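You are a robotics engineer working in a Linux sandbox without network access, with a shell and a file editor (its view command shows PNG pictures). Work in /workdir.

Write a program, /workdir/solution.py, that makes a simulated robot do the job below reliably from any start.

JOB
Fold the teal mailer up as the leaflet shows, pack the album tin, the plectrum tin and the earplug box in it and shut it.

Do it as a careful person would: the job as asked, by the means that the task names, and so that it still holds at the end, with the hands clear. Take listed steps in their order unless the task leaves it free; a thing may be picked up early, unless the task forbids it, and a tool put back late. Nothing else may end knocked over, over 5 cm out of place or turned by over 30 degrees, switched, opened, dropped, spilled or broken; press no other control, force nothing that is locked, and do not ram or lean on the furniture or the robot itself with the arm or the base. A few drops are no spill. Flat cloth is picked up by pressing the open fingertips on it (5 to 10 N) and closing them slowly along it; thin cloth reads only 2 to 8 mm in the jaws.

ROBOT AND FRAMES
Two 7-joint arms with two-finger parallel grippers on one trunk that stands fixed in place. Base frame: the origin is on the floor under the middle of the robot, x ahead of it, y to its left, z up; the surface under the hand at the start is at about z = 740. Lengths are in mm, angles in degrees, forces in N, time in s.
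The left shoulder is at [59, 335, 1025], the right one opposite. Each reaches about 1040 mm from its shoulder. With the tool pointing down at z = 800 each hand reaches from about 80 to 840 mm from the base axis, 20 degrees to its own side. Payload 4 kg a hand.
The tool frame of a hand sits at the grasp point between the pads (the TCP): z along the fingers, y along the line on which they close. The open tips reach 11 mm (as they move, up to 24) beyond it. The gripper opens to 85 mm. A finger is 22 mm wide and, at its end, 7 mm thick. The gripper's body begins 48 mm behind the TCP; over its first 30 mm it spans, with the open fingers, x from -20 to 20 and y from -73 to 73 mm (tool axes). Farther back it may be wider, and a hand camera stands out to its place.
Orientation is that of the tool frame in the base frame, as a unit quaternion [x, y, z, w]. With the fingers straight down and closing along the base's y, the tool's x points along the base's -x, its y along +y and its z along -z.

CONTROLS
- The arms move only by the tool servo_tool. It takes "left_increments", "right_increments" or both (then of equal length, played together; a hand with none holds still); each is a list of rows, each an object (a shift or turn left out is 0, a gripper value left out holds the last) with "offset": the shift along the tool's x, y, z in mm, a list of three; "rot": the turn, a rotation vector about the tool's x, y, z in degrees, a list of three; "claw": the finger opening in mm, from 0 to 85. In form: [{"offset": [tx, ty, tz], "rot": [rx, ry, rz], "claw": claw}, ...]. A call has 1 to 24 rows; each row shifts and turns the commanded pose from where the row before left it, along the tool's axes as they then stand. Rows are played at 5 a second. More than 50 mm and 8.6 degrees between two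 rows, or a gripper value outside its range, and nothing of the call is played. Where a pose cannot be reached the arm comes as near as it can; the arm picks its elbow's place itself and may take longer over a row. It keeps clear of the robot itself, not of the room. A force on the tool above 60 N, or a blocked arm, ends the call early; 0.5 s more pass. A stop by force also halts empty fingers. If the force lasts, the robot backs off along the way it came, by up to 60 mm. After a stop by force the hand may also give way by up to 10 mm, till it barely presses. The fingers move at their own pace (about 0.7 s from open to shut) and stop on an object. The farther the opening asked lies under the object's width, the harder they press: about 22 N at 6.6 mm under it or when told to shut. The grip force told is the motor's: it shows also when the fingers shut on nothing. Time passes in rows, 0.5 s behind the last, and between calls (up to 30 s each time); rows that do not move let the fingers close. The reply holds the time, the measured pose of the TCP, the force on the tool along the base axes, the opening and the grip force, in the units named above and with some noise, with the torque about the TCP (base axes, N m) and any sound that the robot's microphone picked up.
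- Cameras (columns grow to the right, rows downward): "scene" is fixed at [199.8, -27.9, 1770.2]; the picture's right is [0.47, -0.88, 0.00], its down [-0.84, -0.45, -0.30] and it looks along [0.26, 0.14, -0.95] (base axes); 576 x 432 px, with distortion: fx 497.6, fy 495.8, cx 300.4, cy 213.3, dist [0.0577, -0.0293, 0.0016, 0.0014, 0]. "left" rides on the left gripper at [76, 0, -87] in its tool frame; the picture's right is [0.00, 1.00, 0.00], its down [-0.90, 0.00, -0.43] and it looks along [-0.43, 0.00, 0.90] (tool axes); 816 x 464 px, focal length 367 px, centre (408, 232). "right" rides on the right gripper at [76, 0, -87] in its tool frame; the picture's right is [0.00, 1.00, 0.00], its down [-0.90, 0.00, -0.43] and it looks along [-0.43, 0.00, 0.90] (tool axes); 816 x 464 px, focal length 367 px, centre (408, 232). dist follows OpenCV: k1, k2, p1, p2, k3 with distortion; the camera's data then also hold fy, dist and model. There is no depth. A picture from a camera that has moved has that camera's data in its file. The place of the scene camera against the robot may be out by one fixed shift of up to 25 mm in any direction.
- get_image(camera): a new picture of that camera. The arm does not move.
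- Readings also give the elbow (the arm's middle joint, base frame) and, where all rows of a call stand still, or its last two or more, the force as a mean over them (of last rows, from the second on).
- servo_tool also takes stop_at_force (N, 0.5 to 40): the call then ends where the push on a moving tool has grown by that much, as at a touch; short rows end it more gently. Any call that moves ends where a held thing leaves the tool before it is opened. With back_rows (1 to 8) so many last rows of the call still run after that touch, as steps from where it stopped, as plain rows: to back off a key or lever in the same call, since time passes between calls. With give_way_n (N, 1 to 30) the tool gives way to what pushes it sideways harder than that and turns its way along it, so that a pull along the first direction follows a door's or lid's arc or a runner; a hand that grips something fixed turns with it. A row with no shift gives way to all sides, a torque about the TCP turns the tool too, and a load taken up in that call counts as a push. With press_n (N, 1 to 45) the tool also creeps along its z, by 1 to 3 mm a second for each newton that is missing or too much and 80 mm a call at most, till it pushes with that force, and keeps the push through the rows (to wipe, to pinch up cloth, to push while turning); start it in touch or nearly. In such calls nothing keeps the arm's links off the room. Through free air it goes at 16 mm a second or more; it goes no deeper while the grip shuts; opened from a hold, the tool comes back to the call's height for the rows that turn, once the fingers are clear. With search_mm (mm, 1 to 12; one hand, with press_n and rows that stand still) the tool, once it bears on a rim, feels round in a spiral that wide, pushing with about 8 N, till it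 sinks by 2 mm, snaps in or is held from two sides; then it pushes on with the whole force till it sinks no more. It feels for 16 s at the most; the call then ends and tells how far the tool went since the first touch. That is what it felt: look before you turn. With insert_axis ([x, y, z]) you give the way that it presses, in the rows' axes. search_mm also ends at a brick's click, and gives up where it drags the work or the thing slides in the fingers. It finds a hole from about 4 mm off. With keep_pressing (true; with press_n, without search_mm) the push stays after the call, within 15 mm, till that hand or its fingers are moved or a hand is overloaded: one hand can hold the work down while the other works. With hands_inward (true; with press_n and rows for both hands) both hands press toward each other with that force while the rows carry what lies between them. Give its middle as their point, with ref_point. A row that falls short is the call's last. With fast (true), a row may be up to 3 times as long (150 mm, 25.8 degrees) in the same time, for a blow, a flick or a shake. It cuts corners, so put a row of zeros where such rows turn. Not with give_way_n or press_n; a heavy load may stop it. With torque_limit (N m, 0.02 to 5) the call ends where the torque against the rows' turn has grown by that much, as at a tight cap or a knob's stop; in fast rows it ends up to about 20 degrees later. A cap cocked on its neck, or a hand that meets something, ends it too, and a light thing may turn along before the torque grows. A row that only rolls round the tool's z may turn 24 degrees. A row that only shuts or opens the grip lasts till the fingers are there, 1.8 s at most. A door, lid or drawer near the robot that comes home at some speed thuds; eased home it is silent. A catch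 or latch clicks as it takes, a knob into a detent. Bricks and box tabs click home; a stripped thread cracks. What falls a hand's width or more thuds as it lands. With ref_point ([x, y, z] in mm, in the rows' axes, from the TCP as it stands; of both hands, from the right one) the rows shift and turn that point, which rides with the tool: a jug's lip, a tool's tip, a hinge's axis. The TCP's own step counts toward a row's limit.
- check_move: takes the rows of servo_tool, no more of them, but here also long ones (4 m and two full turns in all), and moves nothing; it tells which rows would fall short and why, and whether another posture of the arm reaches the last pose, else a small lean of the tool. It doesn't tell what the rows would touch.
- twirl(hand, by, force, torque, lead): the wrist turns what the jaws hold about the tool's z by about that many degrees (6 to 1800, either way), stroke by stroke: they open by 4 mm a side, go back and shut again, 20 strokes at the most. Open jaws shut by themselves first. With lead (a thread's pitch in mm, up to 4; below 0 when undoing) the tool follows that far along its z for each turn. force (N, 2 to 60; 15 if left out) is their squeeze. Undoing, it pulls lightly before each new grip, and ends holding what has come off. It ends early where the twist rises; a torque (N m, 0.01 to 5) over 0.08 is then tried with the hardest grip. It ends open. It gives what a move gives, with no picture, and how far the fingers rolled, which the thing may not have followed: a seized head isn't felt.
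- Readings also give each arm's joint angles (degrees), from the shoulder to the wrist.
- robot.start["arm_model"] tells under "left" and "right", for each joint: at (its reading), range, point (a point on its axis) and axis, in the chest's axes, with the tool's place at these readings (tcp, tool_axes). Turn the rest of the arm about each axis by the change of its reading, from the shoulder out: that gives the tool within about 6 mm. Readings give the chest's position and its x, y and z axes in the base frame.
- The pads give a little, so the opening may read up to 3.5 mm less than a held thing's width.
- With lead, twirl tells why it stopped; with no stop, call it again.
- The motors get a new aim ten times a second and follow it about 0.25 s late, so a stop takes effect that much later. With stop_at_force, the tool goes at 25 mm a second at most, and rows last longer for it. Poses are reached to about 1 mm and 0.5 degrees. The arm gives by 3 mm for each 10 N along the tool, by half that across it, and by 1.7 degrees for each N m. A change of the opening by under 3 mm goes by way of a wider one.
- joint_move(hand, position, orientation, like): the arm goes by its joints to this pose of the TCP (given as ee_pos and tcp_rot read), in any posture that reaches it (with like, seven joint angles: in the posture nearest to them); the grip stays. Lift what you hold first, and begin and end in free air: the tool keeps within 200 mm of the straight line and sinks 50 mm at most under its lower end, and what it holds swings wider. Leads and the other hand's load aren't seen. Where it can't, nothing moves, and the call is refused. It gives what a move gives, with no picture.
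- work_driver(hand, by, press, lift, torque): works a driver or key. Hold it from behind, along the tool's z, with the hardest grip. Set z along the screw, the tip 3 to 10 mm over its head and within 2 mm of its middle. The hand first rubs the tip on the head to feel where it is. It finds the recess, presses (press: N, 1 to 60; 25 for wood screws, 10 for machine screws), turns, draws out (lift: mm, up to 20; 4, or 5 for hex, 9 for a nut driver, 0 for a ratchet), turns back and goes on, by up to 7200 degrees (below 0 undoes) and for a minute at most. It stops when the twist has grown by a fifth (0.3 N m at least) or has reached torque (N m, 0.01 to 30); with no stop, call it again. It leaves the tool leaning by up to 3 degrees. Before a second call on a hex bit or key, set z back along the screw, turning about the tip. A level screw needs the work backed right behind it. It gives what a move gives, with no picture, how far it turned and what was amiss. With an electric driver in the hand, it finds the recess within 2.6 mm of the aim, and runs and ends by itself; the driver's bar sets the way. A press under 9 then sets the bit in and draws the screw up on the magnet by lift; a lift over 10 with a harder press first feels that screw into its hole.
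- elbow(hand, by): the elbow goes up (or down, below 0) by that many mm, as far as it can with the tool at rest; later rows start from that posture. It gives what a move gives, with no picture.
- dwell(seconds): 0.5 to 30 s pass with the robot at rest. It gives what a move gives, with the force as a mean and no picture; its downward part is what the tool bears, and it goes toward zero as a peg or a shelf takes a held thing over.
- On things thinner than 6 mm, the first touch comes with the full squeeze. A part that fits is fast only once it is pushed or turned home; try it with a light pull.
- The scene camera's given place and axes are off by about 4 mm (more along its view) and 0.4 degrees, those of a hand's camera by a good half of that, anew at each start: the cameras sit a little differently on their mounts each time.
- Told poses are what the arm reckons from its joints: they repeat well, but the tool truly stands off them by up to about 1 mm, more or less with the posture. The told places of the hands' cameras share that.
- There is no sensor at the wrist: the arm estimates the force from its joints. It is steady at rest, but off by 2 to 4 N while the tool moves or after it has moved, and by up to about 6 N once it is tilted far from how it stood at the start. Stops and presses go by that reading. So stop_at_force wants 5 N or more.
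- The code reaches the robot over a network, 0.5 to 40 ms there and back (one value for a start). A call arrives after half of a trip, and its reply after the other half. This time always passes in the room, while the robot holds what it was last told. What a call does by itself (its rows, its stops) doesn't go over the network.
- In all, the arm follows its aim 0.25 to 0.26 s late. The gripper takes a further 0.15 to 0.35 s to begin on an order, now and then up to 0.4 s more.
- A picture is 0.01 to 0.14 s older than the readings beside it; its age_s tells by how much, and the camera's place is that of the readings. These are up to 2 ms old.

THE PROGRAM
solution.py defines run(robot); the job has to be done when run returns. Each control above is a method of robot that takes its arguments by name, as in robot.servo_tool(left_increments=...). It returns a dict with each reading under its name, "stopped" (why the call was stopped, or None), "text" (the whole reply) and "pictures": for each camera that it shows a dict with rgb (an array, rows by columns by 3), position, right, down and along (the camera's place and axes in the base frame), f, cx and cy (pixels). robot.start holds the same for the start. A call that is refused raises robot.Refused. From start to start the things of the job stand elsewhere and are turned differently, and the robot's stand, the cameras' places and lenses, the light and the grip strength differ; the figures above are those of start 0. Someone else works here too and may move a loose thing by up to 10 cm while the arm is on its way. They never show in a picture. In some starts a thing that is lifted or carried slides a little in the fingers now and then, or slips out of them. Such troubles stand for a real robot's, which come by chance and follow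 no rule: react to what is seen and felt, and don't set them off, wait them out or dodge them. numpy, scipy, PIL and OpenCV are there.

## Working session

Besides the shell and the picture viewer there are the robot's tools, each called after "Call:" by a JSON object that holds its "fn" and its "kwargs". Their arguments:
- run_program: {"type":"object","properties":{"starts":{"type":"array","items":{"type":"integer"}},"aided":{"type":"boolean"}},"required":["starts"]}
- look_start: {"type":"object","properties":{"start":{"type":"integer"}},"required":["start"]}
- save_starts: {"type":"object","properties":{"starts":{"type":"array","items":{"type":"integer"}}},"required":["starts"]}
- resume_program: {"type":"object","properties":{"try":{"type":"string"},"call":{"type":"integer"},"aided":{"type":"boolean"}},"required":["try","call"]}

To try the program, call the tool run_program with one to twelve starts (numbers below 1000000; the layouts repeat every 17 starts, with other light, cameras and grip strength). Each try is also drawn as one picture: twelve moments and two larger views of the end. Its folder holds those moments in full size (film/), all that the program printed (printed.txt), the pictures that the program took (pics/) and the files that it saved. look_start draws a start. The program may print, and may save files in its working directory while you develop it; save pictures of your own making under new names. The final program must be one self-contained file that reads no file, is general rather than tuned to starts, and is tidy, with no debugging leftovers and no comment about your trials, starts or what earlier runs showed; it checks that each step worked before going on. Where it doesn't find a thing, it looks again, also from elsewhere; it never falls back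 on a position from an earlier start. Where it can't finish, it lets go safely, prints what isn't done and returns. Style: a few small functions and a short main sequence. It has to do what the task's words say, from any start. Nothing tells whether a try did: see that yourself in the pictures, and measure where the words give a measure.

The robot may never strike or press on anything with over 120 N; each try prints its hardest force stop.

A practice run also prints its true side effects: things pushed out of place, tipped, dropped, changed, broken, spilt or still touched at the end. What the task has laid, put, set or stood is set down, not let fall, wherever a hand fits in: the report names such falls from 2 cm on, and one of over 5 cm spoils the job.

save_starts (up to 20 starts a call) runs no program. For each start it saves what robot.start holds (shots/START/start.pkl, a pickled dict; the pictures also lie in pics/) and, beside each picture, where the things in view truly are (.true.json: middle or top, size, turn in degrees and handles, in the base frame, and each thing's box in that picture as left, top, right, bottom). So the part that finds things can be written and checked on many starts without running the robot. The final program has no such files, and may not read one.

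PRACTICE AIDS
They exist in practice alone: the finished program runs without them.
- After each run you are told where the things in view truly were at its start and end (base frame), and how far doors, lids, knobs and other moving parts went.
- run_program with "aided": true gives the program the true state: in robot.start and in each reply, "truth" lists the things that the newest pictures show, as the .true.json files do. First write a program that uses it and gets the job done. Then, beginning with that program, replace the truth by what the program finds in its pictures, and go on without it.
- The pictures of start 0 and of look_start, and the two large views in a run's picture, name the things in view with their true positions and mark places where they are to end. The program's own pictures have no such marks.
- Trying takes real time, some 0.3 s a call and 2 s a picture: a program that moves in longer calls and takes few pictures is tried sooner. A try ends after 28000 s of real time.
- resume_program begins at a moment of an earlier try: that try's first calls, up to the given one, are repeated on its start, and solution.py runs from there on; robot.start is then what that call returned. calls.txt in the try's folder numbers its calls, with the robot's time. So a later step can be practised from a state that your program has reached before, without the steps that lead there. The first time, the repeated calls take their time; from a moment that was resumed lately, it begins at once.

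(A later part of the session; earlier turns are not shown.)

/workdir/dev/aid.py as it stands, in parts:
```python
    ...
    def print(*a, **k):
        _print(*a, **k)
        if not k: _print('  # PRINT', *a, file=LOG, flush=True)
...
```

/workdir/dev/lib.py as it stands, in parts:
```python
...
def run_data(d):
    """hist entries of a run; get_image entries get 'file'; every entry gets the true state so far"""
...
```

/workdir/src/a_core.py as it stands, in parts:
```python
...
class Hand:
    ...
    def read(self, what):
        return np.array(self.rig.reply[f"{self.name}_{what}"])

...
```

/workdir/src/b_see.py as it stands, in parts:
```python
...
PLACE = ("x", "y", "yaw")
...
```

View /workdir/runs/063_start1042/film.png

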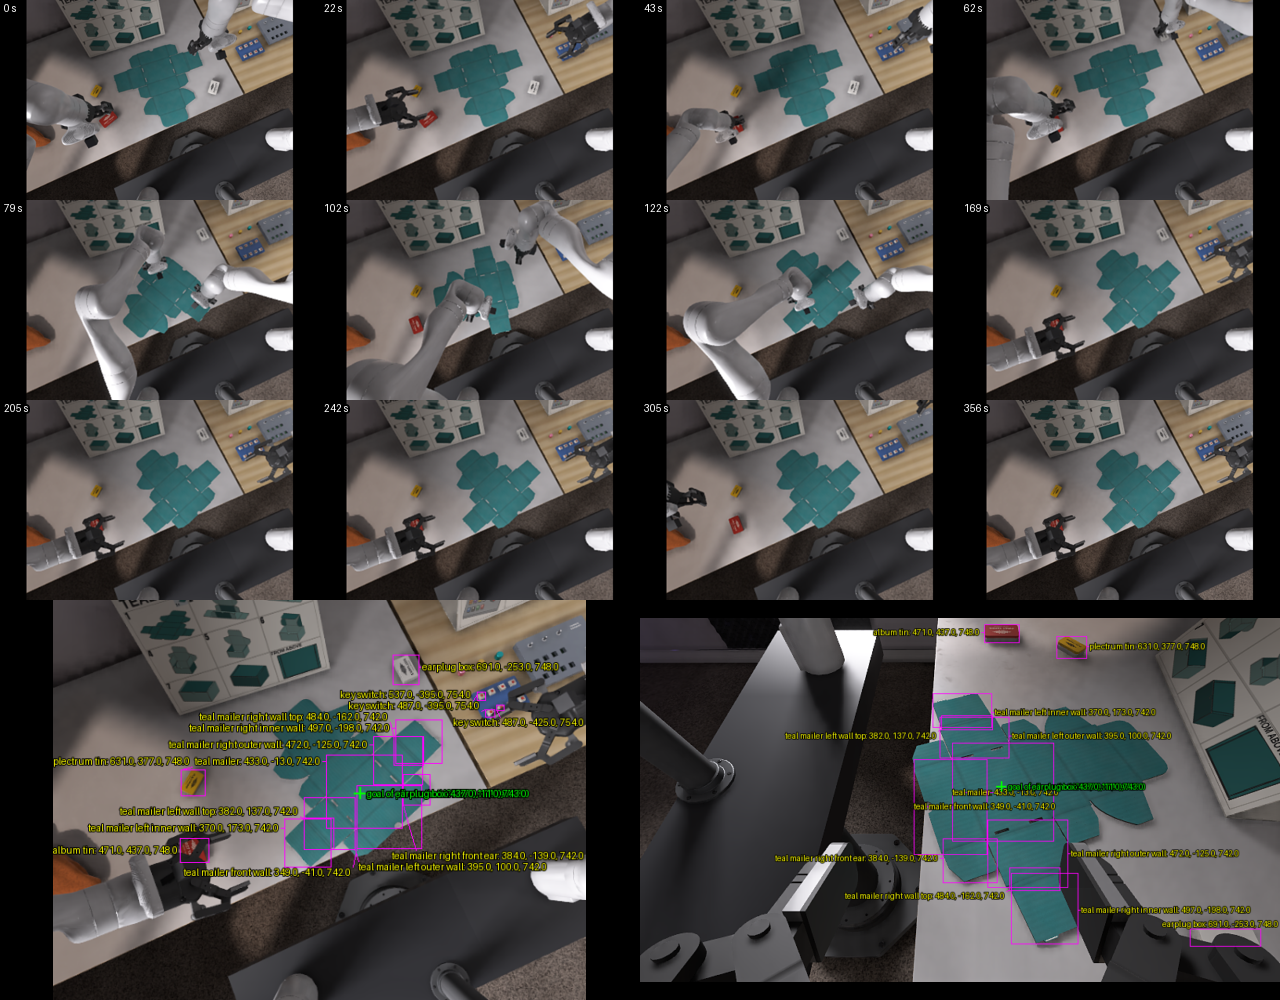

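```bash
cd /workdir && cat src/c_know.py
```

```text
# ---------------------------------------------------------------- what is where

class Mailer:
    """The mailer as it was last seen."""

    def __init__(self, rig):
        self.rig, self.state = rig, dict.fromkeys([*PLACE, *FOLDS, *MOUNTS], 0.0)

    def __getitem__(self, key):
        return self.state[key]

    @property
    def frame(self):
        return frame_of(self.state)

    @property
    def lid(self):
        """How far the lid leans forward from upright."""
        return self["back"] + self["lid"] - 90

    def locked(self, side):
        return self[f"{side} wall"] > 83

    def views(self, hands, state, low=False):
        station = on_table(max(state["x"] - (0 if low else 125), 340), state["y"], -90)
        pose = shift(262, 0, 150) @ attitude(180, 78) if low else shift(272, 0, 288) @ attitude(180, 57)
        return self.rig.views({hand: station @ hand.mirrored(pose) for hand in hands})

    def find(self, views):
        """Find the flat blank, and by it the errors of the cameras' mounts."""
        around = on_table(500, 0, 0, CARD)
        pattern = paint([(np.subtract(panel[3], (0, 85)), TEAL) for panel in PANELS.values()], (240, 220), 8)
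        _, pose = best_matches(top_view(views, self.state, around, 680, 8, "only_teal"), pattern, 8, range(0, 360, 4))[0]
        pose = around @ pose @ shift(0, -85, 0)
        state, met = fit_edges(views, {**self.state, **place_of(pose)}, dict.fromkeys(PLACE, 30))
        if met > 0.2:
            self.state, met = fit_edges(views + self.views(self.rig.hands, state), state, {**dict.fromkeys(PLACE, 30), **MOUNTS})
        return met > 0.5

    def look(self, hand=None, *outcomes):
        """Look with one hand or both. Each outcome gives likely angles: of the fold just worked, then of others that it moved."""
        guesses = [{**self.state, **outcome} for outcome in (*outcomes, {})]
        views = self.views([hand] if hand else self.rig.hands, guesses[0])
        if hand:
            views += self.views([hand], guesses[0], low=True)
        worked = list(outcomes[0] if outcomes else ())
        free = [fold for fold in FOLDS if " " not in fold or "wing" in fold or not self.locked(fold.split()[0])]
        slack = {**dict.fromkeys(PLACE, 20), **dict.fromkeys(free, 4), **dict.fromkeys(worked, 10)}
        restless, fits = dict.fromkeys([*worked[:1], "front", "lid", "flap"]), []
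        for guess in guesses:
            state, met = fit_edges(views, guess, slack)
            fits.append((state, met))
            if met < 0.5:
                state = climb(views, guess, ("x", "y"), (80, 80, 40))
                state = climb(views, state, [*PLACE, "back", "lid"], (40, 20, 20, 10, 10, 5))
            fits.append(fit_edges(views, climb(views, state, restless, (64, 32, 22, 16, 11, 7)), slack))
        state, met = max(fits, key=lambda fit: merit(views, fit[0]) + 500 * fit[1])
        check(met > 0.35, "the mailer cannot be made out")
        self.state = state


def search(rig):
    """More and more pictures of the table, taken from one place after another."""
    views = []
    for x, y, lean in ((430, 240, 20), (560, 240, -8), (520, 460, 8), (420, 160, 0)):
        lookout = shift(y, 0, 330) @ attitude(270, 0, lean)
        views += rig.views({hand: on_table(x, 0, -90) @ hand.mirrored(lookout) for hand in rig.hands})
        if len(views) > 2:
            yield views


def last_border(strip, places):
    """The last of the places, one for each row of a strip of a top view, at which the colour changes all across."""
    change = np.linalg.norm(np.median(strip[4:] - strip[:-4], axis=1), axis=1)
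    borders = places[2:-2][change > max(0.2, 0.4 * change.max())]
    return borders[-1] - 6 if len(borders) else places[0]


class Table:
    """The table's front and right edges, the things still to pack, and what else stands on it."""

    def __init__(self, box):
        self.box, self.items, self.packed, self.shown = box, {}, {}, {}
        self.front = self.right = self.clutter = None

    def survey(self):
        for views in search(self.box.rig):
            if self.front is None and self.box.find(views):
                self.measure(views)
            if self.front is not None and self.find_items(views):
                return
        raise Failed("not everything was found on the table")

    def measure(self, views):
        plan = top_view(views, self.box.state, on_table(500, 0, 0), 800, 4)
        ys = np.arange(-800, 801, 4)
        xs = ys + 500
        near, aside = (xs > 175) & (xs < 460), (ys > -640) & (ys < -160)
        self.front = last_border(plan[(ys > -280) & (ys < 600)][:, near].swapaxes(0, 1), xs[near])
        self.right = last_border(plan[aside][:, (xs > self.front + 20) & (xs < self.front + 440)], ys[aside])
        rows, columns = np.nonzero(cv2.erode(np.uint8(np.ptp(plan, axis=2) > 0.55), np.ones((3, 3)))[::3, ::3])
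        coloured = np.column_stack([xs[::3][columns], ys[::3][rows]])
        self.clutter = coloured[(off_blank(coloured, self.box.frame) > 15) & (coloured > (self.front + 20, self.right + 20)).all(1)]

    def bears(self, pose):
        return self.front + 20 < pose[0, 3] < self.front + 470 and pose[1, 3] > self.right + 20

    def spot(self, views, name, near, half):
        """Where a thing lies, face up or else with its plain underside up, or None."""
        undersides = (pose for pose, *size, full in patches(views, self.box.state, near, half)
                      if full > 0.87 and np.allclose(size, ITEMS[name][:2], atol=4.5) and self.bears(pose))
        top = spot_item(views, self.box.state, name, near, half)
        return next(undersides, None) if top is None else top

    def others(self, name):
        return np.vstack([self.clutter, *(pose[:2, 3] for other, pose in self.items.items() if other != name), (0, 0)])

    def stray(self, views, name):
        """Something near a missing thing's place that may be that thing standing on its edge, or None."""
        islands = (pose for pose, length, width, full in patches(views, self.box.state, self.items[name], 200)
                   if full < -0.5 and 40 < length < 140 and width > 22 and self.bears(pose))
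        return next((pose for pose in islands if cdist([pose[:2, 3]], self.others(name)).min() > 80), None)

    def find_items(self, views):
        for name in (name for name in ITEMS if name not in self.packed):
            pose = self.spot(views, name, on_table(540, 50, 0, ITEM_HEIGHT), 700)
            if pose is None:
                return False
            self.items[name] = pose
            self.clutter = self.clutter[np.linalg.norm(self.clutter - pose[:2, 3], axis=1) > 75]
        return True

    def places(self):
        """Where the blank is to lie so that the far end of its lid is in reach, and where it is then folded."""
        y = self.right + 400
        far = self.clutter[abs(self.clutter[:, 1] - y) < 160, 0].min(initial=1000)
        x = max(min(self.front + 105, 392, far - 385), self.front + 35, 335)
        y = max(min(y, -30, np.sqrt(max(712 ** 2 - (x + 256) ** 2, 0)) - 335), self.right + 245, -120)
        return on_table(x, y, -90), on_table(max(480, self.front + 165), np.clip(self.right + 400, 0, 100), -90)


# ---------------------------------------------------------------- making room

HULL = ConvexHull(np.vstack([panel[3] for panel in PANELS.values()]))
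NOOKS = np.array([(129, 54.5, 0), (129, -54.5, 0), (-129, -54.5, 0), (-129, 54.5, 0)])  # between ears and side walls


def off_blank(points, frame):
    """About how far points of the table lie outside the flat blank."""
    return ((points - frame[:2, 3]) @ frame[:2, :2] @ HULL.equations[:, :2].T + HULL.equations[:, 2]).max(-1)


def route(start, goal, table):
    """Frames that take the flat blank from start to goal, with the fingertips on the table and in reach."""
    frames, sweep = [start], wrap(heading(goal) - heading(start))
    for part in np.linspace(0, 1, 25)[1:-1]:
        x, y = start[:2, 3] + part * (goal[:2, 3] - start[:2, 3])
        spin = turn(Z, heading(start) + part * sweep)
        nook, low = apply(spin, NOOKS)[:, 0].max(), (HULL.points @ spin[:2, :2].T).min(0)
        best = max(table.front + 32 + nook, 180 - low[0], goal[0, 3]), max(y, table.right + 10 - low[1])
        ease = min(1, abs(sweep) * min(part, 1 - part) / 25)
        frames.append(on_table(x + ease * (best[0] - x), y + ease * (best[1] - y), heading(spin)))
    return frames + [goal]


def make_room(table, frames):
    """Move aside the things that lie on the blank's way, near the places of work or almost out of reach."""
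    def room(points, hand):
        zones = [(frame, 62) for frame in frames] + [(frame, 85) for frame in table.places()]
        reach = np.linalg.norm(points - hand.shoulder, axis=-1)
        return np.min([off_blank(points, frame) - margin for frame, margin in zones] + [660 - reach], axis=0)

    spots, moved = np.mgrid[max(table.front + 60, 310):720:10, table.right + 45:700:10].reshape(2, -1).T, False
    for name, pose in list(table.items.items()):
        hand = hand_for(table.box, pose)
        if room(pose[:2, 3], hand) < 0:
            gaps = room(spots, hand) - 18, cdist(spots, table.others(name)).min(1) - 120, cdist(spots, [hand.shoulder])[:, 0] - 310
            lack = -np.minimum(gaps, 0).sum(0)
            spot = spots[np.argmin(40 * lack + np.linalg.norm(spots - pose[:2, 3], axis=1))]
            move_item(table, name, on_table(*spot, 180, ITEM_HEIGHT))
            moved = True
    if moved:
        table.box.look()


def slide(rig, frames):
    """Take the flat blank through frames with a hand's fingertips in each of two opposite nooks."""
    middle = frames[len(frames) // 2]
    nook = NOOKS[apply(middle, NOOKS)[:, 1].argmin()]

    def way(hand, frame, z, gap):
        att = attitude(90 * round(wrap(hand.sign * 120 - heading(middle)) / 90))
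        clear = np.sign(nook) * (abs(apply(att, (11, 7, 0))) + gap)
        return frame @ tips(hand.sign * (nook + clear) + z * Z, att)[0], 0

    descent = (100, 7), (14, 7), (3, 7), (-0.5, 7), (-0.5, 1.5)
    rig.play({hand: [way(hand, frames[0], *point) for point in descent] for hand in rig.hands})
    rig.play({hand: [way(hand, frame, *descent[-1]) for frame in frames[1:]] for hand in rig.hands}, step=14)
    rig.play({hand: [way(hand, frames[-1], *point) for point in descent[::-1]] for hand in rig.hands})


def lay_out(box, table):
    goal, _ = table.places()
    for _ in range(5):
        make_room(table, route(box.frame, goal, table))
        sweep = abs(wrap(box["yaw"] + 90))
        if sweep < 4 and distance(box.frame, goal) < 9:
            return
        frames = route(box.frame, goal, table)[:13 if sweep > 95 else None]
        slide(box.rig, frames)
        box.look(None, place_of(frames[-1]))
    raise Failed("the blank does not follow the fingers")
```

```bash
cd /workdir && cat src/g_main.py && cat dev/lost.py | head -60 && cat /tmp/l2.py | head -60
```

```text
# ---------------------------------------------------------------- the job

STEPS = [("fold the back wall up", raise_back),
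         ("fold the front wall up", raise_front),
         ("fold the right side", fold_side, "right"),
         ("fold the left side", fold_side, "left"),
         *((f"pack the {name}", pack, name) for name in ITEMS),
         ("fold the tuck flap and the wings", prepare_lid),
         ("shut the lid", shut_lid)]


def take_stock(box, table):
    """Look everything over, as at the start and after a step that went wrong."""
    box.rig.get_ready()
    if box.locked("left"):
        return box.look()
    table.survey()
    box.look()
    if box["back"] > 18:
        box.look(None, {"back": 82, "lid": -20})
        make_room(table, [box.frame])


def run(robot):
    rig = Rig(robot)
    box = Mailer(rig)
    table = Table(box)
    steps, failures = list(STEPS), 0
    while steps and failures < 7:
        what, step, *details = steps[0]
        try:
            if failures or table.front is None:
                take_stock(box, table)
            step(box, table, *details)
            steps, failures = steps[1:], 0
        except Failed as trouble:
            print(f"Could not {what}: {trouble}.")
            rig.let_go()
            failures += 1
    print("Not done: " + ", ".join(step[0] for step in steps) + "." if steps else "The mailer is folded, packed and shut.")
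exec(open('/workdir/dev/ev.py').read().split("if __name__")[0])
from multiprocessing import Pool
def A(v,g): return climb(v,g,[*PLACE,'back','lid'],(40,20,20,10,10,5))
def B(v,g): return A(v,climb(v,g,('x','y'),(80,80,40)))
def C(v,g): return climb(v,climb(v,g,('x','y'),(80,80,40,40)),[*PLACE,'back','lid'],(20,20,20,10,10,5))
def D(v,g): return climb(v,climb(v,g,('x','y'),(80,80,40,20)),[*PLACE,'back','lid'],(20,40,20,10,10,5))
cases=[]
H=run_data('062_start1017'); L=[i for i,h in enumerate(H) if 'look' in h and h['n']>70]
cases.append((H[L[0]-1]['state'],H[L[0]-1:L[0]+1],H[L[0]]['true']))
rng=np.random.default_rng(0)
for d in('062_start1014','062_start1021'):
    H=run_data(d); L=[i for i,h in enumerate(H) if 'look' in h and 'state' in h and H[i-1]['camera']=='left' and h['camera']=='right']
    for i in L:
        g=dict(H[i]['state']); a=rng.uniform(0,6.28); r=rng.uniform(40,160); g['x']+=r*np.cos(a); g['y']+=r*np.sin(a); g['yaw']+=rng.uniform(-15,15)
        cases.append((g,H[i-1:i+1],H[i]['state']))
def one(c):
    g,hs,t=c; v=[load_view(h) for h in hs]; o=''
    for f in(A,B,C,D):
        s,m=fit_edges(v,climb(v,f(v,g),('front','lid','flap'),(64,32,22,16,11,7)),{**dict.fromkeys(PLACE,20),**dict.fromkeys(('front','back','lid','flap'),4)})
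        o+='+' if max(abs(s[k]-t[k]) for k in (*PLACE,'back','lid'))<9 else '!' if m>.35 else '-'
    return o
cv2.setNumThreads(1)
with Pool(2) as p: R=p.map(one,cases)
print(*R); print([sum(r[k]=='+' for r in R) for k in range(4)],len(R))
exec(open('/workdir/dev/ev.py').read().split("if __name__")[0])
H=run_data('062_start1017'); box=Mailer(FakeRig)
L=[(i,h,[load_view(g) for g in H[i-1:i+1]]) for i,h in enumerate(H) if 'look' in h and h['n']>70][:3]; box.state.update(H[L[0][0]-1]['state'])
for i,h,views in L:
    box.views=lambda *a:views; METS.clear()
    try: box.look()
    except Failed as e: print(e)
    print([round(h['true'][k]) for k in (*PLACE,'back','lid','front','flap')],[round(box[k]) for k in (*PLACE,'back','lid','front','flap')],METS)
```

```bash
cd /workdir && cat src/a_core.py && cat dev/ev.py | head -60
```

```text
"""Fold the teal mailer, pack the three things in it and shut it.

Most poses are given in the mailer's frame: the origin lies on the table under the middle of its
floor, X runs to the right side wall, Y to the back wall and lid, Z up. Moves are written for the
right hand and mirrored for the left one. Lengths are in mm, angles in degrees.
"""
import contextlib
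import itertools
import re

import cv2
import numpy as np
from scipy.spatial import ConvexHull
from scipy.spatial.distance import cdist
from scipy.spatial.transform import Rotation

X, Y, Z = np.eye(3)
TABLE = 740.0
CARD = 2.6


class Failed(Exception):
    """A step did not work."""


def check(good, trouble):
    if not good:
        raise Failed(trouble)


# ---------------------------------------------------------------- geometry

def shift(*v):
    T = np.eye(4)
    T[:3, 3] = np.hstack(v)
    return T


def turn(axis, deg, about=(0, 0, 0)):
    T = np.eye(4)
    T[:3, :3] = cv2.Rodrigues(np.radians(deg) * np.asarray(axis, float))[0]
    T[:3, 3] = about - T[:3, :3] @ about
    return T


def apply(T, points):
    return np.asarray(points, float) @ T[:3, :3].T + T[:3, 3]


def heading(T):
    return np.degrees(np.arctan2(T[1, 0], T[0, 0]))


def wrap(deg, period=360):
    return (deg + period / 2) % period - period / 2


def unit(vectors):
    return vectors / (np.linalg.norm(vectors, axis=-1, keepdims=True) + 1e-9)


def distance(A, B):
    return np.linalg.norm(A[:3, 3] - B[:3, 3])


def on_table(x, y, yaw, height=0):
    return shift(x, y, TABLE + height) @ turn(Z, yaw)


# ---------------------------------------------------------------- the blank

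def make_panels():
    """name: (parent, point on the crease, crease axis, outline), all as the blank lies flat."""
    def whole(half):
        return half + [(-x, y) for x, y in half[::-1]]

    ear = [(80, 57), (124, 57), (129, 62), (129, 106.5), (104.5, 120), (80, 122)]
    panels = {
        "floor": (None, (0, 0), X, whole([(83.3, -54), (83.3, 54)])),
        "front": ("floor", (0, -54), -X, whole([(80, -124), (80, -54)])),
        "back": ("floor", (0, 54), X, whole([(80, 54), (80, 125)])),
        "lid": ("back", (0, 125), X, whole([(72.1, 125), (72.1, 229.5)])),
        "flap": ("lid", (0, 229.5), X, whole([(67, 229.5), (67, 274), (64.5, 284), (57.5, 291), (48, 293.5)])),
    }
    sides = {
        "front ear": ("front", 80, [(x, -y) for x, y in ear[::-1]]),
        "back ear": ("back", 80, ear),
        "wing": ("lid", 72.1, [(72.1, 127.3), (84, 129.5), (100, 138), (117, 152), (133, 171), (133, 200.5), (72.1, 222)]),
        "wall": ("floor", 83.3, [(83.3, -54.5), (154.3, -54.5), (154.3, 54.5), (83.3, 54.5)]),
        "top": ("wall", 154.3, [(154.3, -51), (161.2, -51), (161.2, 51), (154.3, 51)]),
        "inner": ("top", 161.2, [(161.2, -51), (229, -47.7), (229, 47.7), (161.2, 51)]),
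    }
    for side, sign in (("right", 1), ("left", -1)):
        for name, (parent, crease, outline) in sides.items():
            parent = f"{side} {parent}" if parent in sides else parent
            outline = [(sign * x, y) for x, y in outline[::sign]]
            panels[f"{side} {name}"] = (parent, (sign * crease, 0), -sign * Y, outline)
    return panels


PANELS = make_panels()


def panel_poses(frame, folds):
    poses = {None: frame}
    for name, (parent, point, axis, _) in PANELS.items():
        poses[name] = poses[parent] @ turn(axis, folds.get(name, 0), (*point, CARD / 2))
    return poses


# ---------------------------------------------------------------- hands

def tip_reach(claw):
    """How far the fingertips stand beyond the TCP at this opening."""
    return np.sqrt(57.5 ** 2 - (claw / 2 - 5.5) ** 2) - 33.3


def attitude(camera, out=0, back=0):
    """Fingers down with the camera toward a heading, then the wrist leant outward and backward."""
    return turn(X, -back) @ turn(Y, out) @ turn(Z, camera) @ turn(X, 180)


def tips(point, att, claw=0, x=0, y=0):
    """The waypoint that brings the spot (x, y) of the fingertips' plane to a point."""
    return shift(point) @ att @ shift(-x, -y, -tip_reach(claw)), claw


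class Hand:
    """One arm, with the pose that it was last told."""

    def __init__(self, rig, name):
        self.rig, self.name = rig, name
        self.sign = 1 if name == "right" else -1
        self.shoulder = np.array([59, -335 * self.sign])
        self.aim, self.claw = self.pose(), 85

    def read(self, what):
        return np.array(self.rig.reply[f"{self.name}_{what}"])

    def pose(self):
        T = shift(self.read("ee_pos"))
        T[:3, :3] = Rotation.from_quat(self.read("tcp_rot")).as_matrix()
        return T

    def mirrored(self, T):
        return np.diag([self.sign, 1, 1, 1]) @ T @ np.diag([1, self.sign, 1, 1])

    def place(self, frame, way):
        """Right-hand waypoints in a frame, as this hand's waypoints in the base frame."""
        return [(frame @ self.mirrored(T), claw) for T, claw in way]

    def cramped(self, frame, way):
        """Whether any of the waypoints takes the wrist nearer to the shoulder than the elbow allows."""
        return any(distance(T @ shift(0, 0, -309), shift(self.shoulder, 1025)) < 250 for T, _ in self.place(frame, way))

    def steps(self, way, step):
        """Waypoints cut into steps that fit one row each."""
        poses, (start, opening) = [], (self.aim, self.claw)
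        for goal, claw in way:
            travel = goal[:3, 3] - start[:3, 3]
            swing = Rotation.from_matrix(start[:3, :3].T @ goal[:3, :3]).as_rotvec(degrees=True)
            count = int(max(np.linalg.norm(travel) / step, np.linalg.norm(swing) / 8.5)) + 1
            for part in np.arange(1, count + 1) / count:
                poses.append((shift(travel * part) @ start @ turn(swing, part), opening + (claw - opening) * part))
            start, opening = goal, claw
        return poses

    def row(self, goal, claw):
        change = np.linalg.inv(self.aim) @ goal
        self.aim = goal
        if abs(claw - self.claw) > 3:  # the gripper makes a smaller change by way of a wider opening
            self.claw = claw if claw > 3 else 0
        swing = Rotation.from_matrix(change[:3, :3]).as_rotvec(degrees=True)
        return {"offset": change[:3, 3].tolist(), "rot": swing.tolist(), "claw": float(np.clip(claw, 0, 85))}

    def go(self, frame, way, step=45, **guard):
        return self.rig.play({self: self.place(frame, way)}, step, **guard)

    def draw_back(self, claw=50, far=130):
        """Stop pressing, open and come away along the fingers."""
        rest = self.pose()
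        self.rig.play({self: [(rest, self.claw)] + [(rest, claw)] * 4 + [(rest @ shift(0, 0, -far), claw)]})


class Rig:
    """The robot and its latest readings."""

    def __init__(self, robot):
        self.robot, self.reply, self.clicks = robot, robot.start, 0
        self.left, self.right = self.hands = Hand(self, "left"), Hand(self, "right")
        self.left.other, self.right.other = self.right, self.left

    def call(self, control, **arguments):
        try:
            self.reply = {**self.reply, **getattr(self.robot, control)(**arguments)}
        except self.robot.Refused as refusal:
            self.resync()
            raise Failed(str(refusal)) from refusal
        self.clicks += self.reply["text"].count("click")
        return self.reply

    def wait(self, seconds):
        self.call("dwell", seconds=seconds)

    def resync(self):
        for hand in self.hands:
            hand.aim = hand.pose()

    def play(self, ways, step=45, **guard):
        """Move one hand or both through waypoints in the base frame. With stop_at_force, tell whether they touched."""
        steps = {hand: hand.steps(way, step) for hand, way in ways.items()}
        count = max(map(len, steps.values()), default=0)
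        for first in range(0, count, 24):
            rows = {f"{hand.name}_increments": [hand.row(*poses[min(i, len(poses) - 1)])
                                                for i in range(first, min(first + 24, count))]
                    for hand, poses in steps.items()}
            reply = self.call("servo_tool", **rows, **guard)
            if "left the tool" in (reply["stopped"] or ""):  # also told where the fingers only let go of card
                done = first + int(re.search(r"\d+|$", reply["stopped"])[0] or 1) - 1
                holds = {hand: [(hand.aim, hand.claw)] for hand in self.hands if hand not in steps}
                self.resync()
                self.play(holds)
                return self.play({hand: poses[min(done, len(poses) - 1):] for hand, poses in steps.items()}, step, **guard)
            if reply["stopped"] or "out of reach" in reply["text"]:
                self.resync()
                if guard and reply["stopped"]:
                    return True
                raise Failed(reply["stopped"] or "a pose was out of reach")
        return False

    def view(self, hand):
        return View(hand.name, self.call("get_image", camera=hand.name)["pictures"][hand.name])

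    def views(self, poses):
        """Take the open hands up and over to these poses, and a picture with each."""
        def way(hand, goal):
            return [(shift(0, 0, max(0, TABLE + 130 - hand.aim[2, 3])) @ hand.aim, hand.claw), (goal, 85), (goal, 85)]

        ways = {hand: way(hand, goal) for hand, goal in poses.items()
                if hand.claw < 80 or abs((hand.aim - goal) * (200, 200, 200, 1)).max() > 20}
        if ways:
            self.play(ways)
        return [self.view(hand) for hand in poses]

    def park(self, *hands):
        self.play({hand: [(shift(440, -330 * hand.sign, 1050) @ attitude(180), 85)] for hand in hands})

    def get_ready(self):
        """Bring both arms into the posture that all moves begin from."""
        for hand in self.hands:
            goal = shift(460, -260 * hand.sign, 1050) @ attitude(180)
            self.call("joint_move", hand=hand.name, position=goal[:3, 3].tolist(), like=[-10, 25, -38, 82, 15, 78, 150],
                      orientation=Rotation.from_matrix(goal[:3, :3]).as_quat().tolist())
            hand.aim = goal

    def let_go(self):
        """Set down what is carried, open the hands and take them out of the way."""
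        for hand in self.hands:
            if hand.read("grip_force") > 8 and 30 < hand.read("gripper_width") < 55:
                with contextlib.suppress(Failed):
                    self.play({hand: [(shift(0, 0, TABLE + 25 - hand.aim[2, 3]) @ hand.aim, hand.claw)]}, stop_at_force=9)
            if hand.pose()[2, 3] < TABLE + 260:
                with contextlib.suppress(Failed):
                    hand.draw_back(min(85, hand.read("gripper_width") + 30), 90)
                    self.play({hand: [(shift(0, -60 * hand.sign, TABLE + 300 - hand.aim[2, 3]) @ hand.aim, hand.claw)]})
"""ev.py runs... : replay all looks of a run with the present perception; print errors"""
exec(open('/workdir/dev/lib.py').read())
class FakeRig: hands=(0,1)
METS=[]; _fe=fit_edges
def fit_edges(*a):
    r=_fe(*a); METS.append('%.2f'%r[1]); return r
def looks(H):
    for i,h in enumerate(H):
        if 'look' in h and 'file' in h:
            n=h['look'][1]; yield i,h,[load_view(g) for g in H[i-n+1:i+1]]
if __name__=='__main__':
  for d in sys.argv[1:]:
    H=run_data(d); box=Mailer(FakeRig); first=True; old=(); E=[]; M=[]; t0=time.time()
    for i,h,views in looks(H):
        if first: box.state.update(H[i-1]['state']); first=False
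        box.views=lambda *a: views; METS.clear()
        try: box.look(None,*(h['look'][0] if isinstance(h['look'][0],tuple) else [h['look'][0]] if h['look'][0] else []))
        except Failed as e: print('FAILED',e)
        ts=[g['true'] for g in H[i:i+3]]
        err={k:min((wrap(box[k]-t[k]) for t in (ts if k in FOLDS else ts[:1])),key=abs) for k in ts[0]}
        bad=['%s:%.0f%+.0f'%(SHORT[k],box[k],e) for k,e in err.items() if k in FOLDS and abs(e)>(2.5 if k in('front','back') and box[k]>20 else 7) and not (k=='left back ear' and abs(e)<20) and not (k[-3:] in('top','ner') and abs(e)<22) and not (k=='flap' and 100<box[k]-e<110 and 52<box[k]<62)]
        E.append([err.get(k,0) for k in (*PLACE,'front','back')]); M.append(max(map(float,METS)))
        keys={b.split(':')[0] for b in bad}; bad=[b for b in bad if b.split(':')[0] not in old]; old=keys-{'front','back','lid'}
        if bad or M[-1]<.5: print(' ',h['n'],h['where'][1],*METS,*bad)
    print(d,'mean',np.median(E,0).round(1),'sd',np.std(E,0).round(1),'met %.2f'%np.median(M),'%.1fs'%((time.time()-t0)/len(E)),flush=True)
```

```bash
cd /workdir && head -70 runs/063_start1042/printed.txt | cut -c1-220; sed -n 1,75p src/d_fold.py
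```

```text
Could not fold the back wall up: the mailer cannot be made out.
Could not fold the back wall up: the mailer cannot be made out.
Could not fold the back wall up: the mailer cannot be made out.
Could not fold the back wall up: the mailer cannot be made out.
Could not fold the back wall up: the mailer cannot be made out.
Could not fold the back wall up: the mailer cannot be made out.
Could not fold the back wall up: the mailer cannot be made out.
Not done: fold the back wall up, fold the front wall up, fold the right side, fold the left side, pack the album tin, pack the plectrum tin, pack the earplug box, fold the tuck flap and the wings, shut the lid.


# ---------------------------------------------------------------- folding

def lift_off(hand, height=70):
    claw = 85 if hand.claw else 0
    hand.rig.play({hand: [(hand.aim, claw), (shift(0, 0, height) @ hand.aim, claw)]})


def pinches(hand):
    return 1 < hand.read("gripper_width") < 14


def pin_floor(hand, frame, y):
    hand.go(frame, [tips((30, y, z), attitude(270, 40, -6)) for z in (110, 20, 8, 2, -7)])


def pin_side(hand, frame):
    hand.go(frame, [tips((185, 0, CARD + z), attitude(180, 58), 60, x=-11) for z in (70, 13, 2, -6, -15)])


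def at_edge(radius, angle, camera, up=0, roll=0, yaw=0, finger=0, claw=54):
    """Two fingers side by side behind a panel. Its crease is the X axis and it lies toward -Y."""
    point = apply(turn(X, -angle), (finger * (claw / 2 + 3), -radius, 0))
    spot = (finger * (claw / 2 + 3), 11, up - tip_reach(claw))
    return shift(point) @ turn(Z, yaw) @ turn(Y, roll) @ shift(np.negative(spot)) @ attitude(camera), claw


def pry(hand, crease, length, camera):
    """Raise a flat panel's edge: one finger rubs it up until the other can get below it."""
    def first(gap, height, roll, yaw):
        T, claw = at_edge(length + gap, 0, camera, 0, roll, yaw, -1)
        return shift(0, 0, height) @ T, claw

    hand.go(crease, [first(10, z, -1, -7) for z in (60, 14, 3, -1, -1)]
            + [first(gap, -0.7, -1, -7) for gap in (2, -3, -6)])
    give = (hand.aim - hand.pose())[:3, 3] @ crease[:3, 1]
    hand.go(crease @ shift(0, np.clip(6 - give, -2, 3), 0),
            [first(-6, -0.7, -1, -7), first(-6, 5, 3.5, -7), first(-7, 11, 9, -5), first(-5, 13, 10.5, 2), first(-1, 13, 10.5, 7)])


def swing(length, angles, camera):
    """Carry a pried panel round by its edge."""
    return [at_edge(length - np.interp(a, (15, 40), (6, 3)), a, camera, np.interp(a, (10, 40), (10, 14)),
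                    *np.interp(a, (25, 70), (1, 0)) * np.array((10.5, 7)), 1) for a in angles]


def lift_panel(hand, crease, length, camera, angle):
    pry(hand, crease, length, camera)
    hand.go(crease, swing(length, np.linspace(np.degrees(14 / length), angle, 10), camera))


def on_wing(back, lid, claw, out=0, tilt=0):
    """The fingers either side of the lid's right wing."""
    T, _ = tips((84, 178, CARD / 2), turn(Z, 20) @ attitude(90, 90))
    wing = panel_poses(np.eye(4), {"back": back, "lid": lid, "right wing": tilt})["right wing"]
    return wing @ T @ shift(0, 0, -out), claw


def lift_lid(box, table):
    """Swing the lid and back wall up once, so that they stay off the table."""
    hand, holder = box.rig.right, box.rig.left
    crease = box.frame @ turn(Z, 180) @ shift(0, -54, 0)
    hand.go(crease, [(shift(0, 0, 100) @ at_edge(235, 0, 270)[0], 54)])
    pin_floor(holder, box.frame, np.clip(table.front + 25 - box["x"], -20, 0))
    lift_panel(hand, crease, 239.5, 270, 90)
    hand.go(crease, swing(245, (75, 60, 45), 270) + swing(285, (48,), 270))
    hand.go(box.frame, [(shift(230, 150, 240) @ attitude(130, 45), 70)])
    box.look(hand, {"back": 27, "lid": 12})
    check(box["back"] > 18, "the lid did not come up")


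def raise_back(box, table):
    """Take the lid by a wing, draw the blank to where it is folded and bend the back wall well past upright."""
    rig, hand, holder = box.rig, box.rig.right, box.rig.left
```

```bash
cd /workdir && sed -n 75,130p src/d_fold.py; cat dev/lib.py | head -60; cat > /tmp/a.py <<'E'
exec(open('/workdir/dev/ev.py').read().split("if __name__")[0])
H=run_data('063_start1042')
print(H[30].keys())
for i,h in enumerate(H[:75]):
    t=h.get('true') or {}
    print(i,h['n'],h.get('where'),h.get('camera'),[round(t[k]) for k in PLACE if k in t], [round(h['state'][k]) for k in PLACE] if 'state' in h else '')
E
python3 /tmp/a.py | cut -c1-170
```

```text
    rig, hand, holder = box.rig, box.rig.right, box.rig.left
    if box["back"] <= 18:
        lay_out(box, table)
        lift_lid(box, table)
    else:
        pin_side(holder, box.frame)
    back, lid, rest, goal = box["back"], box["lid"], max(box["back"], 45), table.places()[1]
    hand.go(box.frame, [on_wing(back, lid, 70, out, 14) for out in (150, 80, 0)] + [on_wing(back, lid, 0, 0, 14)] * 4)
    check(pinches(hand), "the fingers missed the lid's wing")
    hand.go(box.frame, [on_wing(back + (95 - back) * part, lid * (1 - part), 0) for part in np.linspace(0.2, 1, 8)]
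            + [on_wing(angle, 0, 0) for angle in np.linspace(85, rest, 5)])
    lift_off(holder)
    hand.go(goal, [on_wing(rest, 0, 0)], step=14)
    box.look(holder, {**place_of(goal), "back": rest, "lid": 0})
    check(distance(box.frame, goal) < 20 and abs(box["yaw"] + 90) < 3.5, "the blank did not come along to its place")
    pin_side(holder, box.frame)
    hand.go(box.frame, [on_wing(b, np.interp(b, (80, 157), (0, -64)), 0) for b in np.linspace(rest + 5, 157, 14)])
    rig.wait(6)
    hand.go(box.frame, [on_wing(b, 94 - b, 0) for b in (145, 130, 115, 100, 99, 98)] + [on_wing(86, -18, 0)])
    hand.go(box.frame, [on_wing(86, -18, 50)] * 3 + [on_wing(86, -18, 50, 130)])
    lift_off(holder)
    box.look(None, {"back": 82, "lid": -20, "left back ear": -12, "right back ear": -12})
    check(box["back"] > 74, "the back wall does not stay up")


def raise_front(box, table):
    rig, hand, holder = box.rig, box.rig.right, box.rig.left
    crease = box.frame @ shift(0, -54, 0)
    if box["front"] < 28:
        hand.go(crease, [(shift(0, 0, 100) @ at_edge(80, 0, 270)[0], 54)])
        pin_floor(holder, box.frame, 5)
        lift_panel(hand, crease, 70, 270, 70)
        hand.go(crease, swing(75, (50, 30), 270) + [at_edge(78, 10, 270)])
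        lift_off(holder, 110)
    else:
        hand.go(crease, [(shift(0, 0, z) @ at_edge(78, 10, 270)[0], 54) for z in (100, 0)])
    pin_side(holder, box.frame)
    hand.go(crease, [at_edge(56, angle, 270) for angle in (25, 40, 55, 70, 85, 100, 115, 128, 138, 146, 158)])
    rig.wait(6)
    hand.go(crease, [at_edge(56, angle, 270, claw=70) for angle in (158, 120, 100, 80, 60)] + [at_edge(120, 55, 270, claw=70)])
    lift_off(holder)
    box.look(None, {"front": 87, "left front ear": -12, "right front ear": -12})
    check(box["front"] > 79, "the front wall does not stay up")


def hold_back(hand, frame, angle):
    """Pinch the back wall from the side, set it upright and press it on the table."""
    def on_wall(angle, claw, x=61, z=45):
        return turn(X, angle - 90, (0, 54, 0)) @ tips((x, 54, z), attitude(180, 76))[0], claw

    hand.go(frame, [on_wall(angle, 70, 190, 80), on_wall(angle, 70, 130, 52), on_wall(angle, 70)] + [on_wall(angle, 0)] * 4)
    hand.go(frame, [on_wall(87.5, 0), on_wall(87.5, 0, z=35)], step=5)
    check(pinches(hand), "the fingers missed the back wall")


def on_side(z, claw):
import sys,pickle,glob,time,json,os
os.chdir('/workdir'); sys.path.insert(0,'/workdir/dev'); MOCK=1
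for _f in sorted(glob.glob('src/[a-f]*.py')): exec(compile(open(_f).read(),_f,'exec'))
_s=open('dev/aid.py').read(); exec(_s[:_s.index('_call = Rig.call')])
def hist(d): return pickle.load(open(glob.glob('runs/'+d)[0]+'/hist.pkl','rb'))
def blank_state(): return dict.fromkeys([*PLACE,*FOLDS,*MOUNTS],0.)
def views_of(h):
    out=[]
    for n,p in (h['pic'] or {}).items():
        if n!='scene': v=View(n,p); v.rgb=np.array(p['rgb']); out.append(v)
    return out
def draw(view,state,scale=2,span=3,crop=True):
    shown,across,miss=match_edges(view,state,span); p=view.pixels(strokes_at(view.panels(state))[0,shown])
    im=cv2.resize(view.rgb[:,:,::-1],None,fx=scale,fy=scale,interpolation=cv2.INTER_CUBIC)
    for q,m in zip(p,miss): cv2.circle(im,np.int32(((q+.5)*scale-.5)*16),16,(0,255,255) if abs(m)<2 else (0,0,255),-1,cv2.LINE_AA,4)
    if crop and len(p):
        a=np.maximum(0,(p.min(0)-15)*scale).astype(int); b=((p.max(0)+15)*scale).astype(int); im=im[a[1]:b[1],a[0]:b[0]]
    return im
def sheet(ims,cols,path='/tmp/a.png'):
    H=max(i.shape[0] for i in ims); W=max(i.shape[1] for i in ims); M=np.zeros((-(-len(ims)//cols)*H,cols*W,3),np.uint8)
    for k,im in enumerate(ims): M[k//cols*H:k//cols*H+im.shape[0],k%cols*W:k%cols*W+im.shape[1]]=im
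    cv2.imwrite(path,M)
def run_data(d):
    """hist entries of a run; get_image entries get 'file'; every entry gets the true state so far"""
    H=hist(d); files=sorted(f for f in glob.glob(glob.glob('runs/'+d)[0]+'/pics/*.png') if '/000_' not in f); shots=[h for h in H if h['control']=='get_image']
    files=files[len(files)-len(shots):]
    for h,f in zip(shots,files): assert h['camera'] in f; h['file']=f
    t={}; it={}
    for h in H:
        F,folds,items,_=true_state(h['reply']); t={**t,**folds,**(place_of(F) if F is not None else {})}; it={**it,**items}; h['true']=t; h['items']=it
    return H
def load_view(h):
    p=json.load(open(h['file'][:-4]+'.json')); p['rgb']=cv2.imread(h['file'])[:,:,::-1].copy(); v=View(h['camera'],p); v.rgb=p['rgb']; return v
dict_keys(['n', 'control', 'reply', 'aim', 'camera', 'where', 'state', 'table', 'true', 'items'])
0 1 ['get_ready', 'take_stock', 'run'] None [606, 45, 84] [0, 0, 0]
1 2 ['get_ready', 'take_stock', 'run'] None [606, 45, 84] [0, 0, 0]
2 3 ['search', 'survey', 'take_stock'] None [606, 45, 84] [0, 0, 0]
3 4 ['search', 'survey', 'take_stock'] left [606, 45, 84] [0, 0, 0]
4 5 ['search', 'survey', 'take_stock'] right [606, 45, 84] [0, 0, 0]
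5 6 ['search', 'survey', 'take_stock'] None [606, 45, 84] [0, 0, 0]
6 7 ['search', 'survey', 'take_stock'] left [606, 45, 84] [0, 0, 0]
7 8 ['search', 'survey', 'take_stock'] right [606, 45, 84] [0, 0, 0]
8 9 ['find', 'survey', 'take_stock'] None [606, 45, 84] [0, 0, 0]
9 10 ['find', 'survey', 'take_stock'] left [606, 45, 84] [0, 0, 0]
10 11 ['find', 'survey', 'take_stock'] right [606, 45, 84] [606, 44, 85]
11 12 ['look', 'take_stock', 'run'] left [606, 45, 84] [606, 44, 85]
12 13 ['look', 'take_stock', 'run'] right [606, 45, 84] [607, 45, 85]
13 14 ['park', 'move_item', 'make_room'] None [606, 45, 84] [607, 45, 85]
14 15 ['close_in', 'pick', 'move_item'] None [606, 45, 84] [607, 45, 85]
15 16 ['close_in', 'pick', 'move_item'] left [606, 45, 84] [607, 45, 85]
16 17 ['pick', 'move_item', 'make_room'] None [606, 45, 85] [607, 45, 85]
17 18 ['still_there', 'pick', 'move_item'] left [606, 45, 85] [607, 45, 85]
18 19 ['pick', 'move_item', 'make_room'] None [606, 45, 85] [607, 45, 85]
19 20 ['pick', 'move_item', 'make_room'] None [606, 45, 85] [607, 45, 85]
20 21 ['pick', 'move_item', 'make_room'] None [606, 45, 84] [607, 45, 85]
21 22 ['put', 'move_item', 'make_room'] None [606, 45, 84] [607, 45, 85]
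22 23 ['put', 'move_item', 'make_room'] None [606, 45, 84] [607, 45, 85]
23 24 ['put', 'move_item', 'make_room'] None [606, 45, 84] [607, 45, 85]
24 25 ['park', 'move_item', 'make_room'] None [606, 45, 84] [607, 45, 85]
25 26 ['close_in', 'pick', 'move_item'] None [606, 45, 84] [607, 45, 85]
26 27 ['close_in', 'pick', 'move_item'] right [606, 45, 84] [607, 45, 85]
27 28 ['pick', 'move_item', 'make_room'] None [606, 45, 84] [607, 45, 85]
28 29 ['still_there', 'pick', 'move_item'] right [606, 45, 84] [607, 45, 85]
29 30 ['pick', 'move_item', 'make_room'] None [606, 45, 84] [607, 45, 85]
30 31 ['pick', 'move_item', 'make_room'] None [606, 45, 84] [607, 45, 85]
31 32 ['pick', 'move_item', 'make_room'] None [606, 45, 84] [607, 45, 85]
32 33 ['put', 'move_item', 'make_room'] None [606, 45, 84] [607, 45, 85]
33 34 ['put', 'move_item', 'make_room'] None [606, 45, 84] [607, 45, 85]
34 35 ['put', 'move_item', 'make_room'] None [606, 45, 84] [607, 45, 85]
35 36 ['look', 'make_room', 'lay_out'] None [606, 45, 84] [607, 45, 85]
36 37 ['look', 'make_room', 'lay_out'] left [606, 45, 84] [607, 45, 85]
37 38 ['look', 'make_room', 'lay_out'] right [606, 45, 84] [606, 45, 85]
38 39 ['slide', 'lay_out', 'raise_back'] None [606, 45, 84] [606, 45, 85]
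39 40 ['slide', 'lay_out', 'raise_back'] None [504, 28, 26] [606, 45, 85]
40 41 ['slide', 'lay_out', 'raise_back'] None [500, 49, 15] [606, 45, 85]
41 42 ['slide', 'lay_out', 'raise_back'] None [500, 49, 15] [606, 45, 85]
42 43 ['look', 'lay_out', 'raise_back'] None [500, 49, 15] [606, 45, 85]
43 44 ['look', 'lay_out', 'raise_back'] left [500, 49, 15] [606, 45, 85]
44 45 ['look', 'lay_out', 'raise_back'] right [500, 49, 15] [500, 48, 16]
45 46 ['slide', 'lay_out', 'raise_back'] None [500, 49, 16] [500, 48, 16]
46 47 ['slide', 'lay_out', 'raise_back'] None [493, 20, -11] [500, 48, 16]
47 48 ['slide', 'lay_out', 'raise_back'] None [492, 23, -11] [500, 48, 16]
48 49 ['look', 'lay_out', 'raise_back'] None [492, 23, -11] [500, 48, 16]
49 50 ['look', 'lay_out', 'raise_back'] left [492, 23, -11] [500, 48, 16]
50 51 ['look', 'lay_out', 'raise_back'] right [492, 23, -11] [492, 23, -11]
51 52 ['slide', 'lay_out', 'raise_back'] None [492, 23, -11] [492, 23, -11]
52 53 ['slide', 'lay_out', 'raise_back'] None [441, -15, -66] [492, 23, -11]
53 54 ['slide', 'lay_out', 'raise_back'] None [432, -14, -71] [492, 23, -11]
54 55 ['slide', 'lay_out', 'raise_back'] None [433, -13, -71] [492, 23, -11]
55 56 ['look', 'lay_out', 'raise_back'] None [433, -13, -71] [492, 23, -11]
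56 57 ['look', 'lay_out', 'raise_back'] left [433, -13, -71] [492, 23, -11]
57 58 ['look', 'lay_out', 'raise_back'] right [433, -13, -71] [492, 23, -11]
58 59 ['get_ready', 'take_stock', 'run'] None [433, -13, -71] [492, 23, -11]
59 60 ['get_ready', 'take_stock', 'run'] None [433, -13, -71] [492, 23, -11]
60 61 ['search', 'survey', 'take_stock'] None [433, -13, -71] [492, 23, -11]
61 62 ['search', 'survey', 'take_stock'] left [433, -13, -71] [492, 23, -11]
62 63 ['search', 'survey', 'take_stock'] right [433, -13, -71] [492, 23, -11]
63 64 ['search', 'survey', 'take_stock'] None [433, -13, -71] [492, 23, -11]
64 65 ['search', 'survey', 'take_stock'] left [433, -13, -71] [492, 23, -11]
65 66 ['search', 'survey', 'take_stock'] right [433, -13, -71] [492, 23, -11]
66 67 ['search', 'survey', 'take_stock'] None [433, -13, -71] [492, 23, -11]
67 68 ['search', 'survey', 'take_stock'] left [433, -13, -71] [492, 23, -11]
68 69 ['search', 'survey', 'take_stock'] right [433, -13, -71] [492, 23, -11]
69 70 ['look', 'take_stock', 'run'] None [433, -13, -71] [492, 23, -11]
70 71 ['look', 'take_stock', 'run'] left [433, -13, -71] [492, 23, -11]
71 72 ['look', 'take_stock', 'run'] right [433, -13, -71] [492, 23, -11]
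72 73 ['get_ready', 'take_stock', 'run'] None [433, -13, -71] [492, 23, -11]
73 74 ['get_ready', 'take_stock', 'run'] None [433, -13, -71] [492, 23, -11]
74 75 ['search', 'survey', 'take_stock'] None [433, -13, -71] [492, 23, -11]
```

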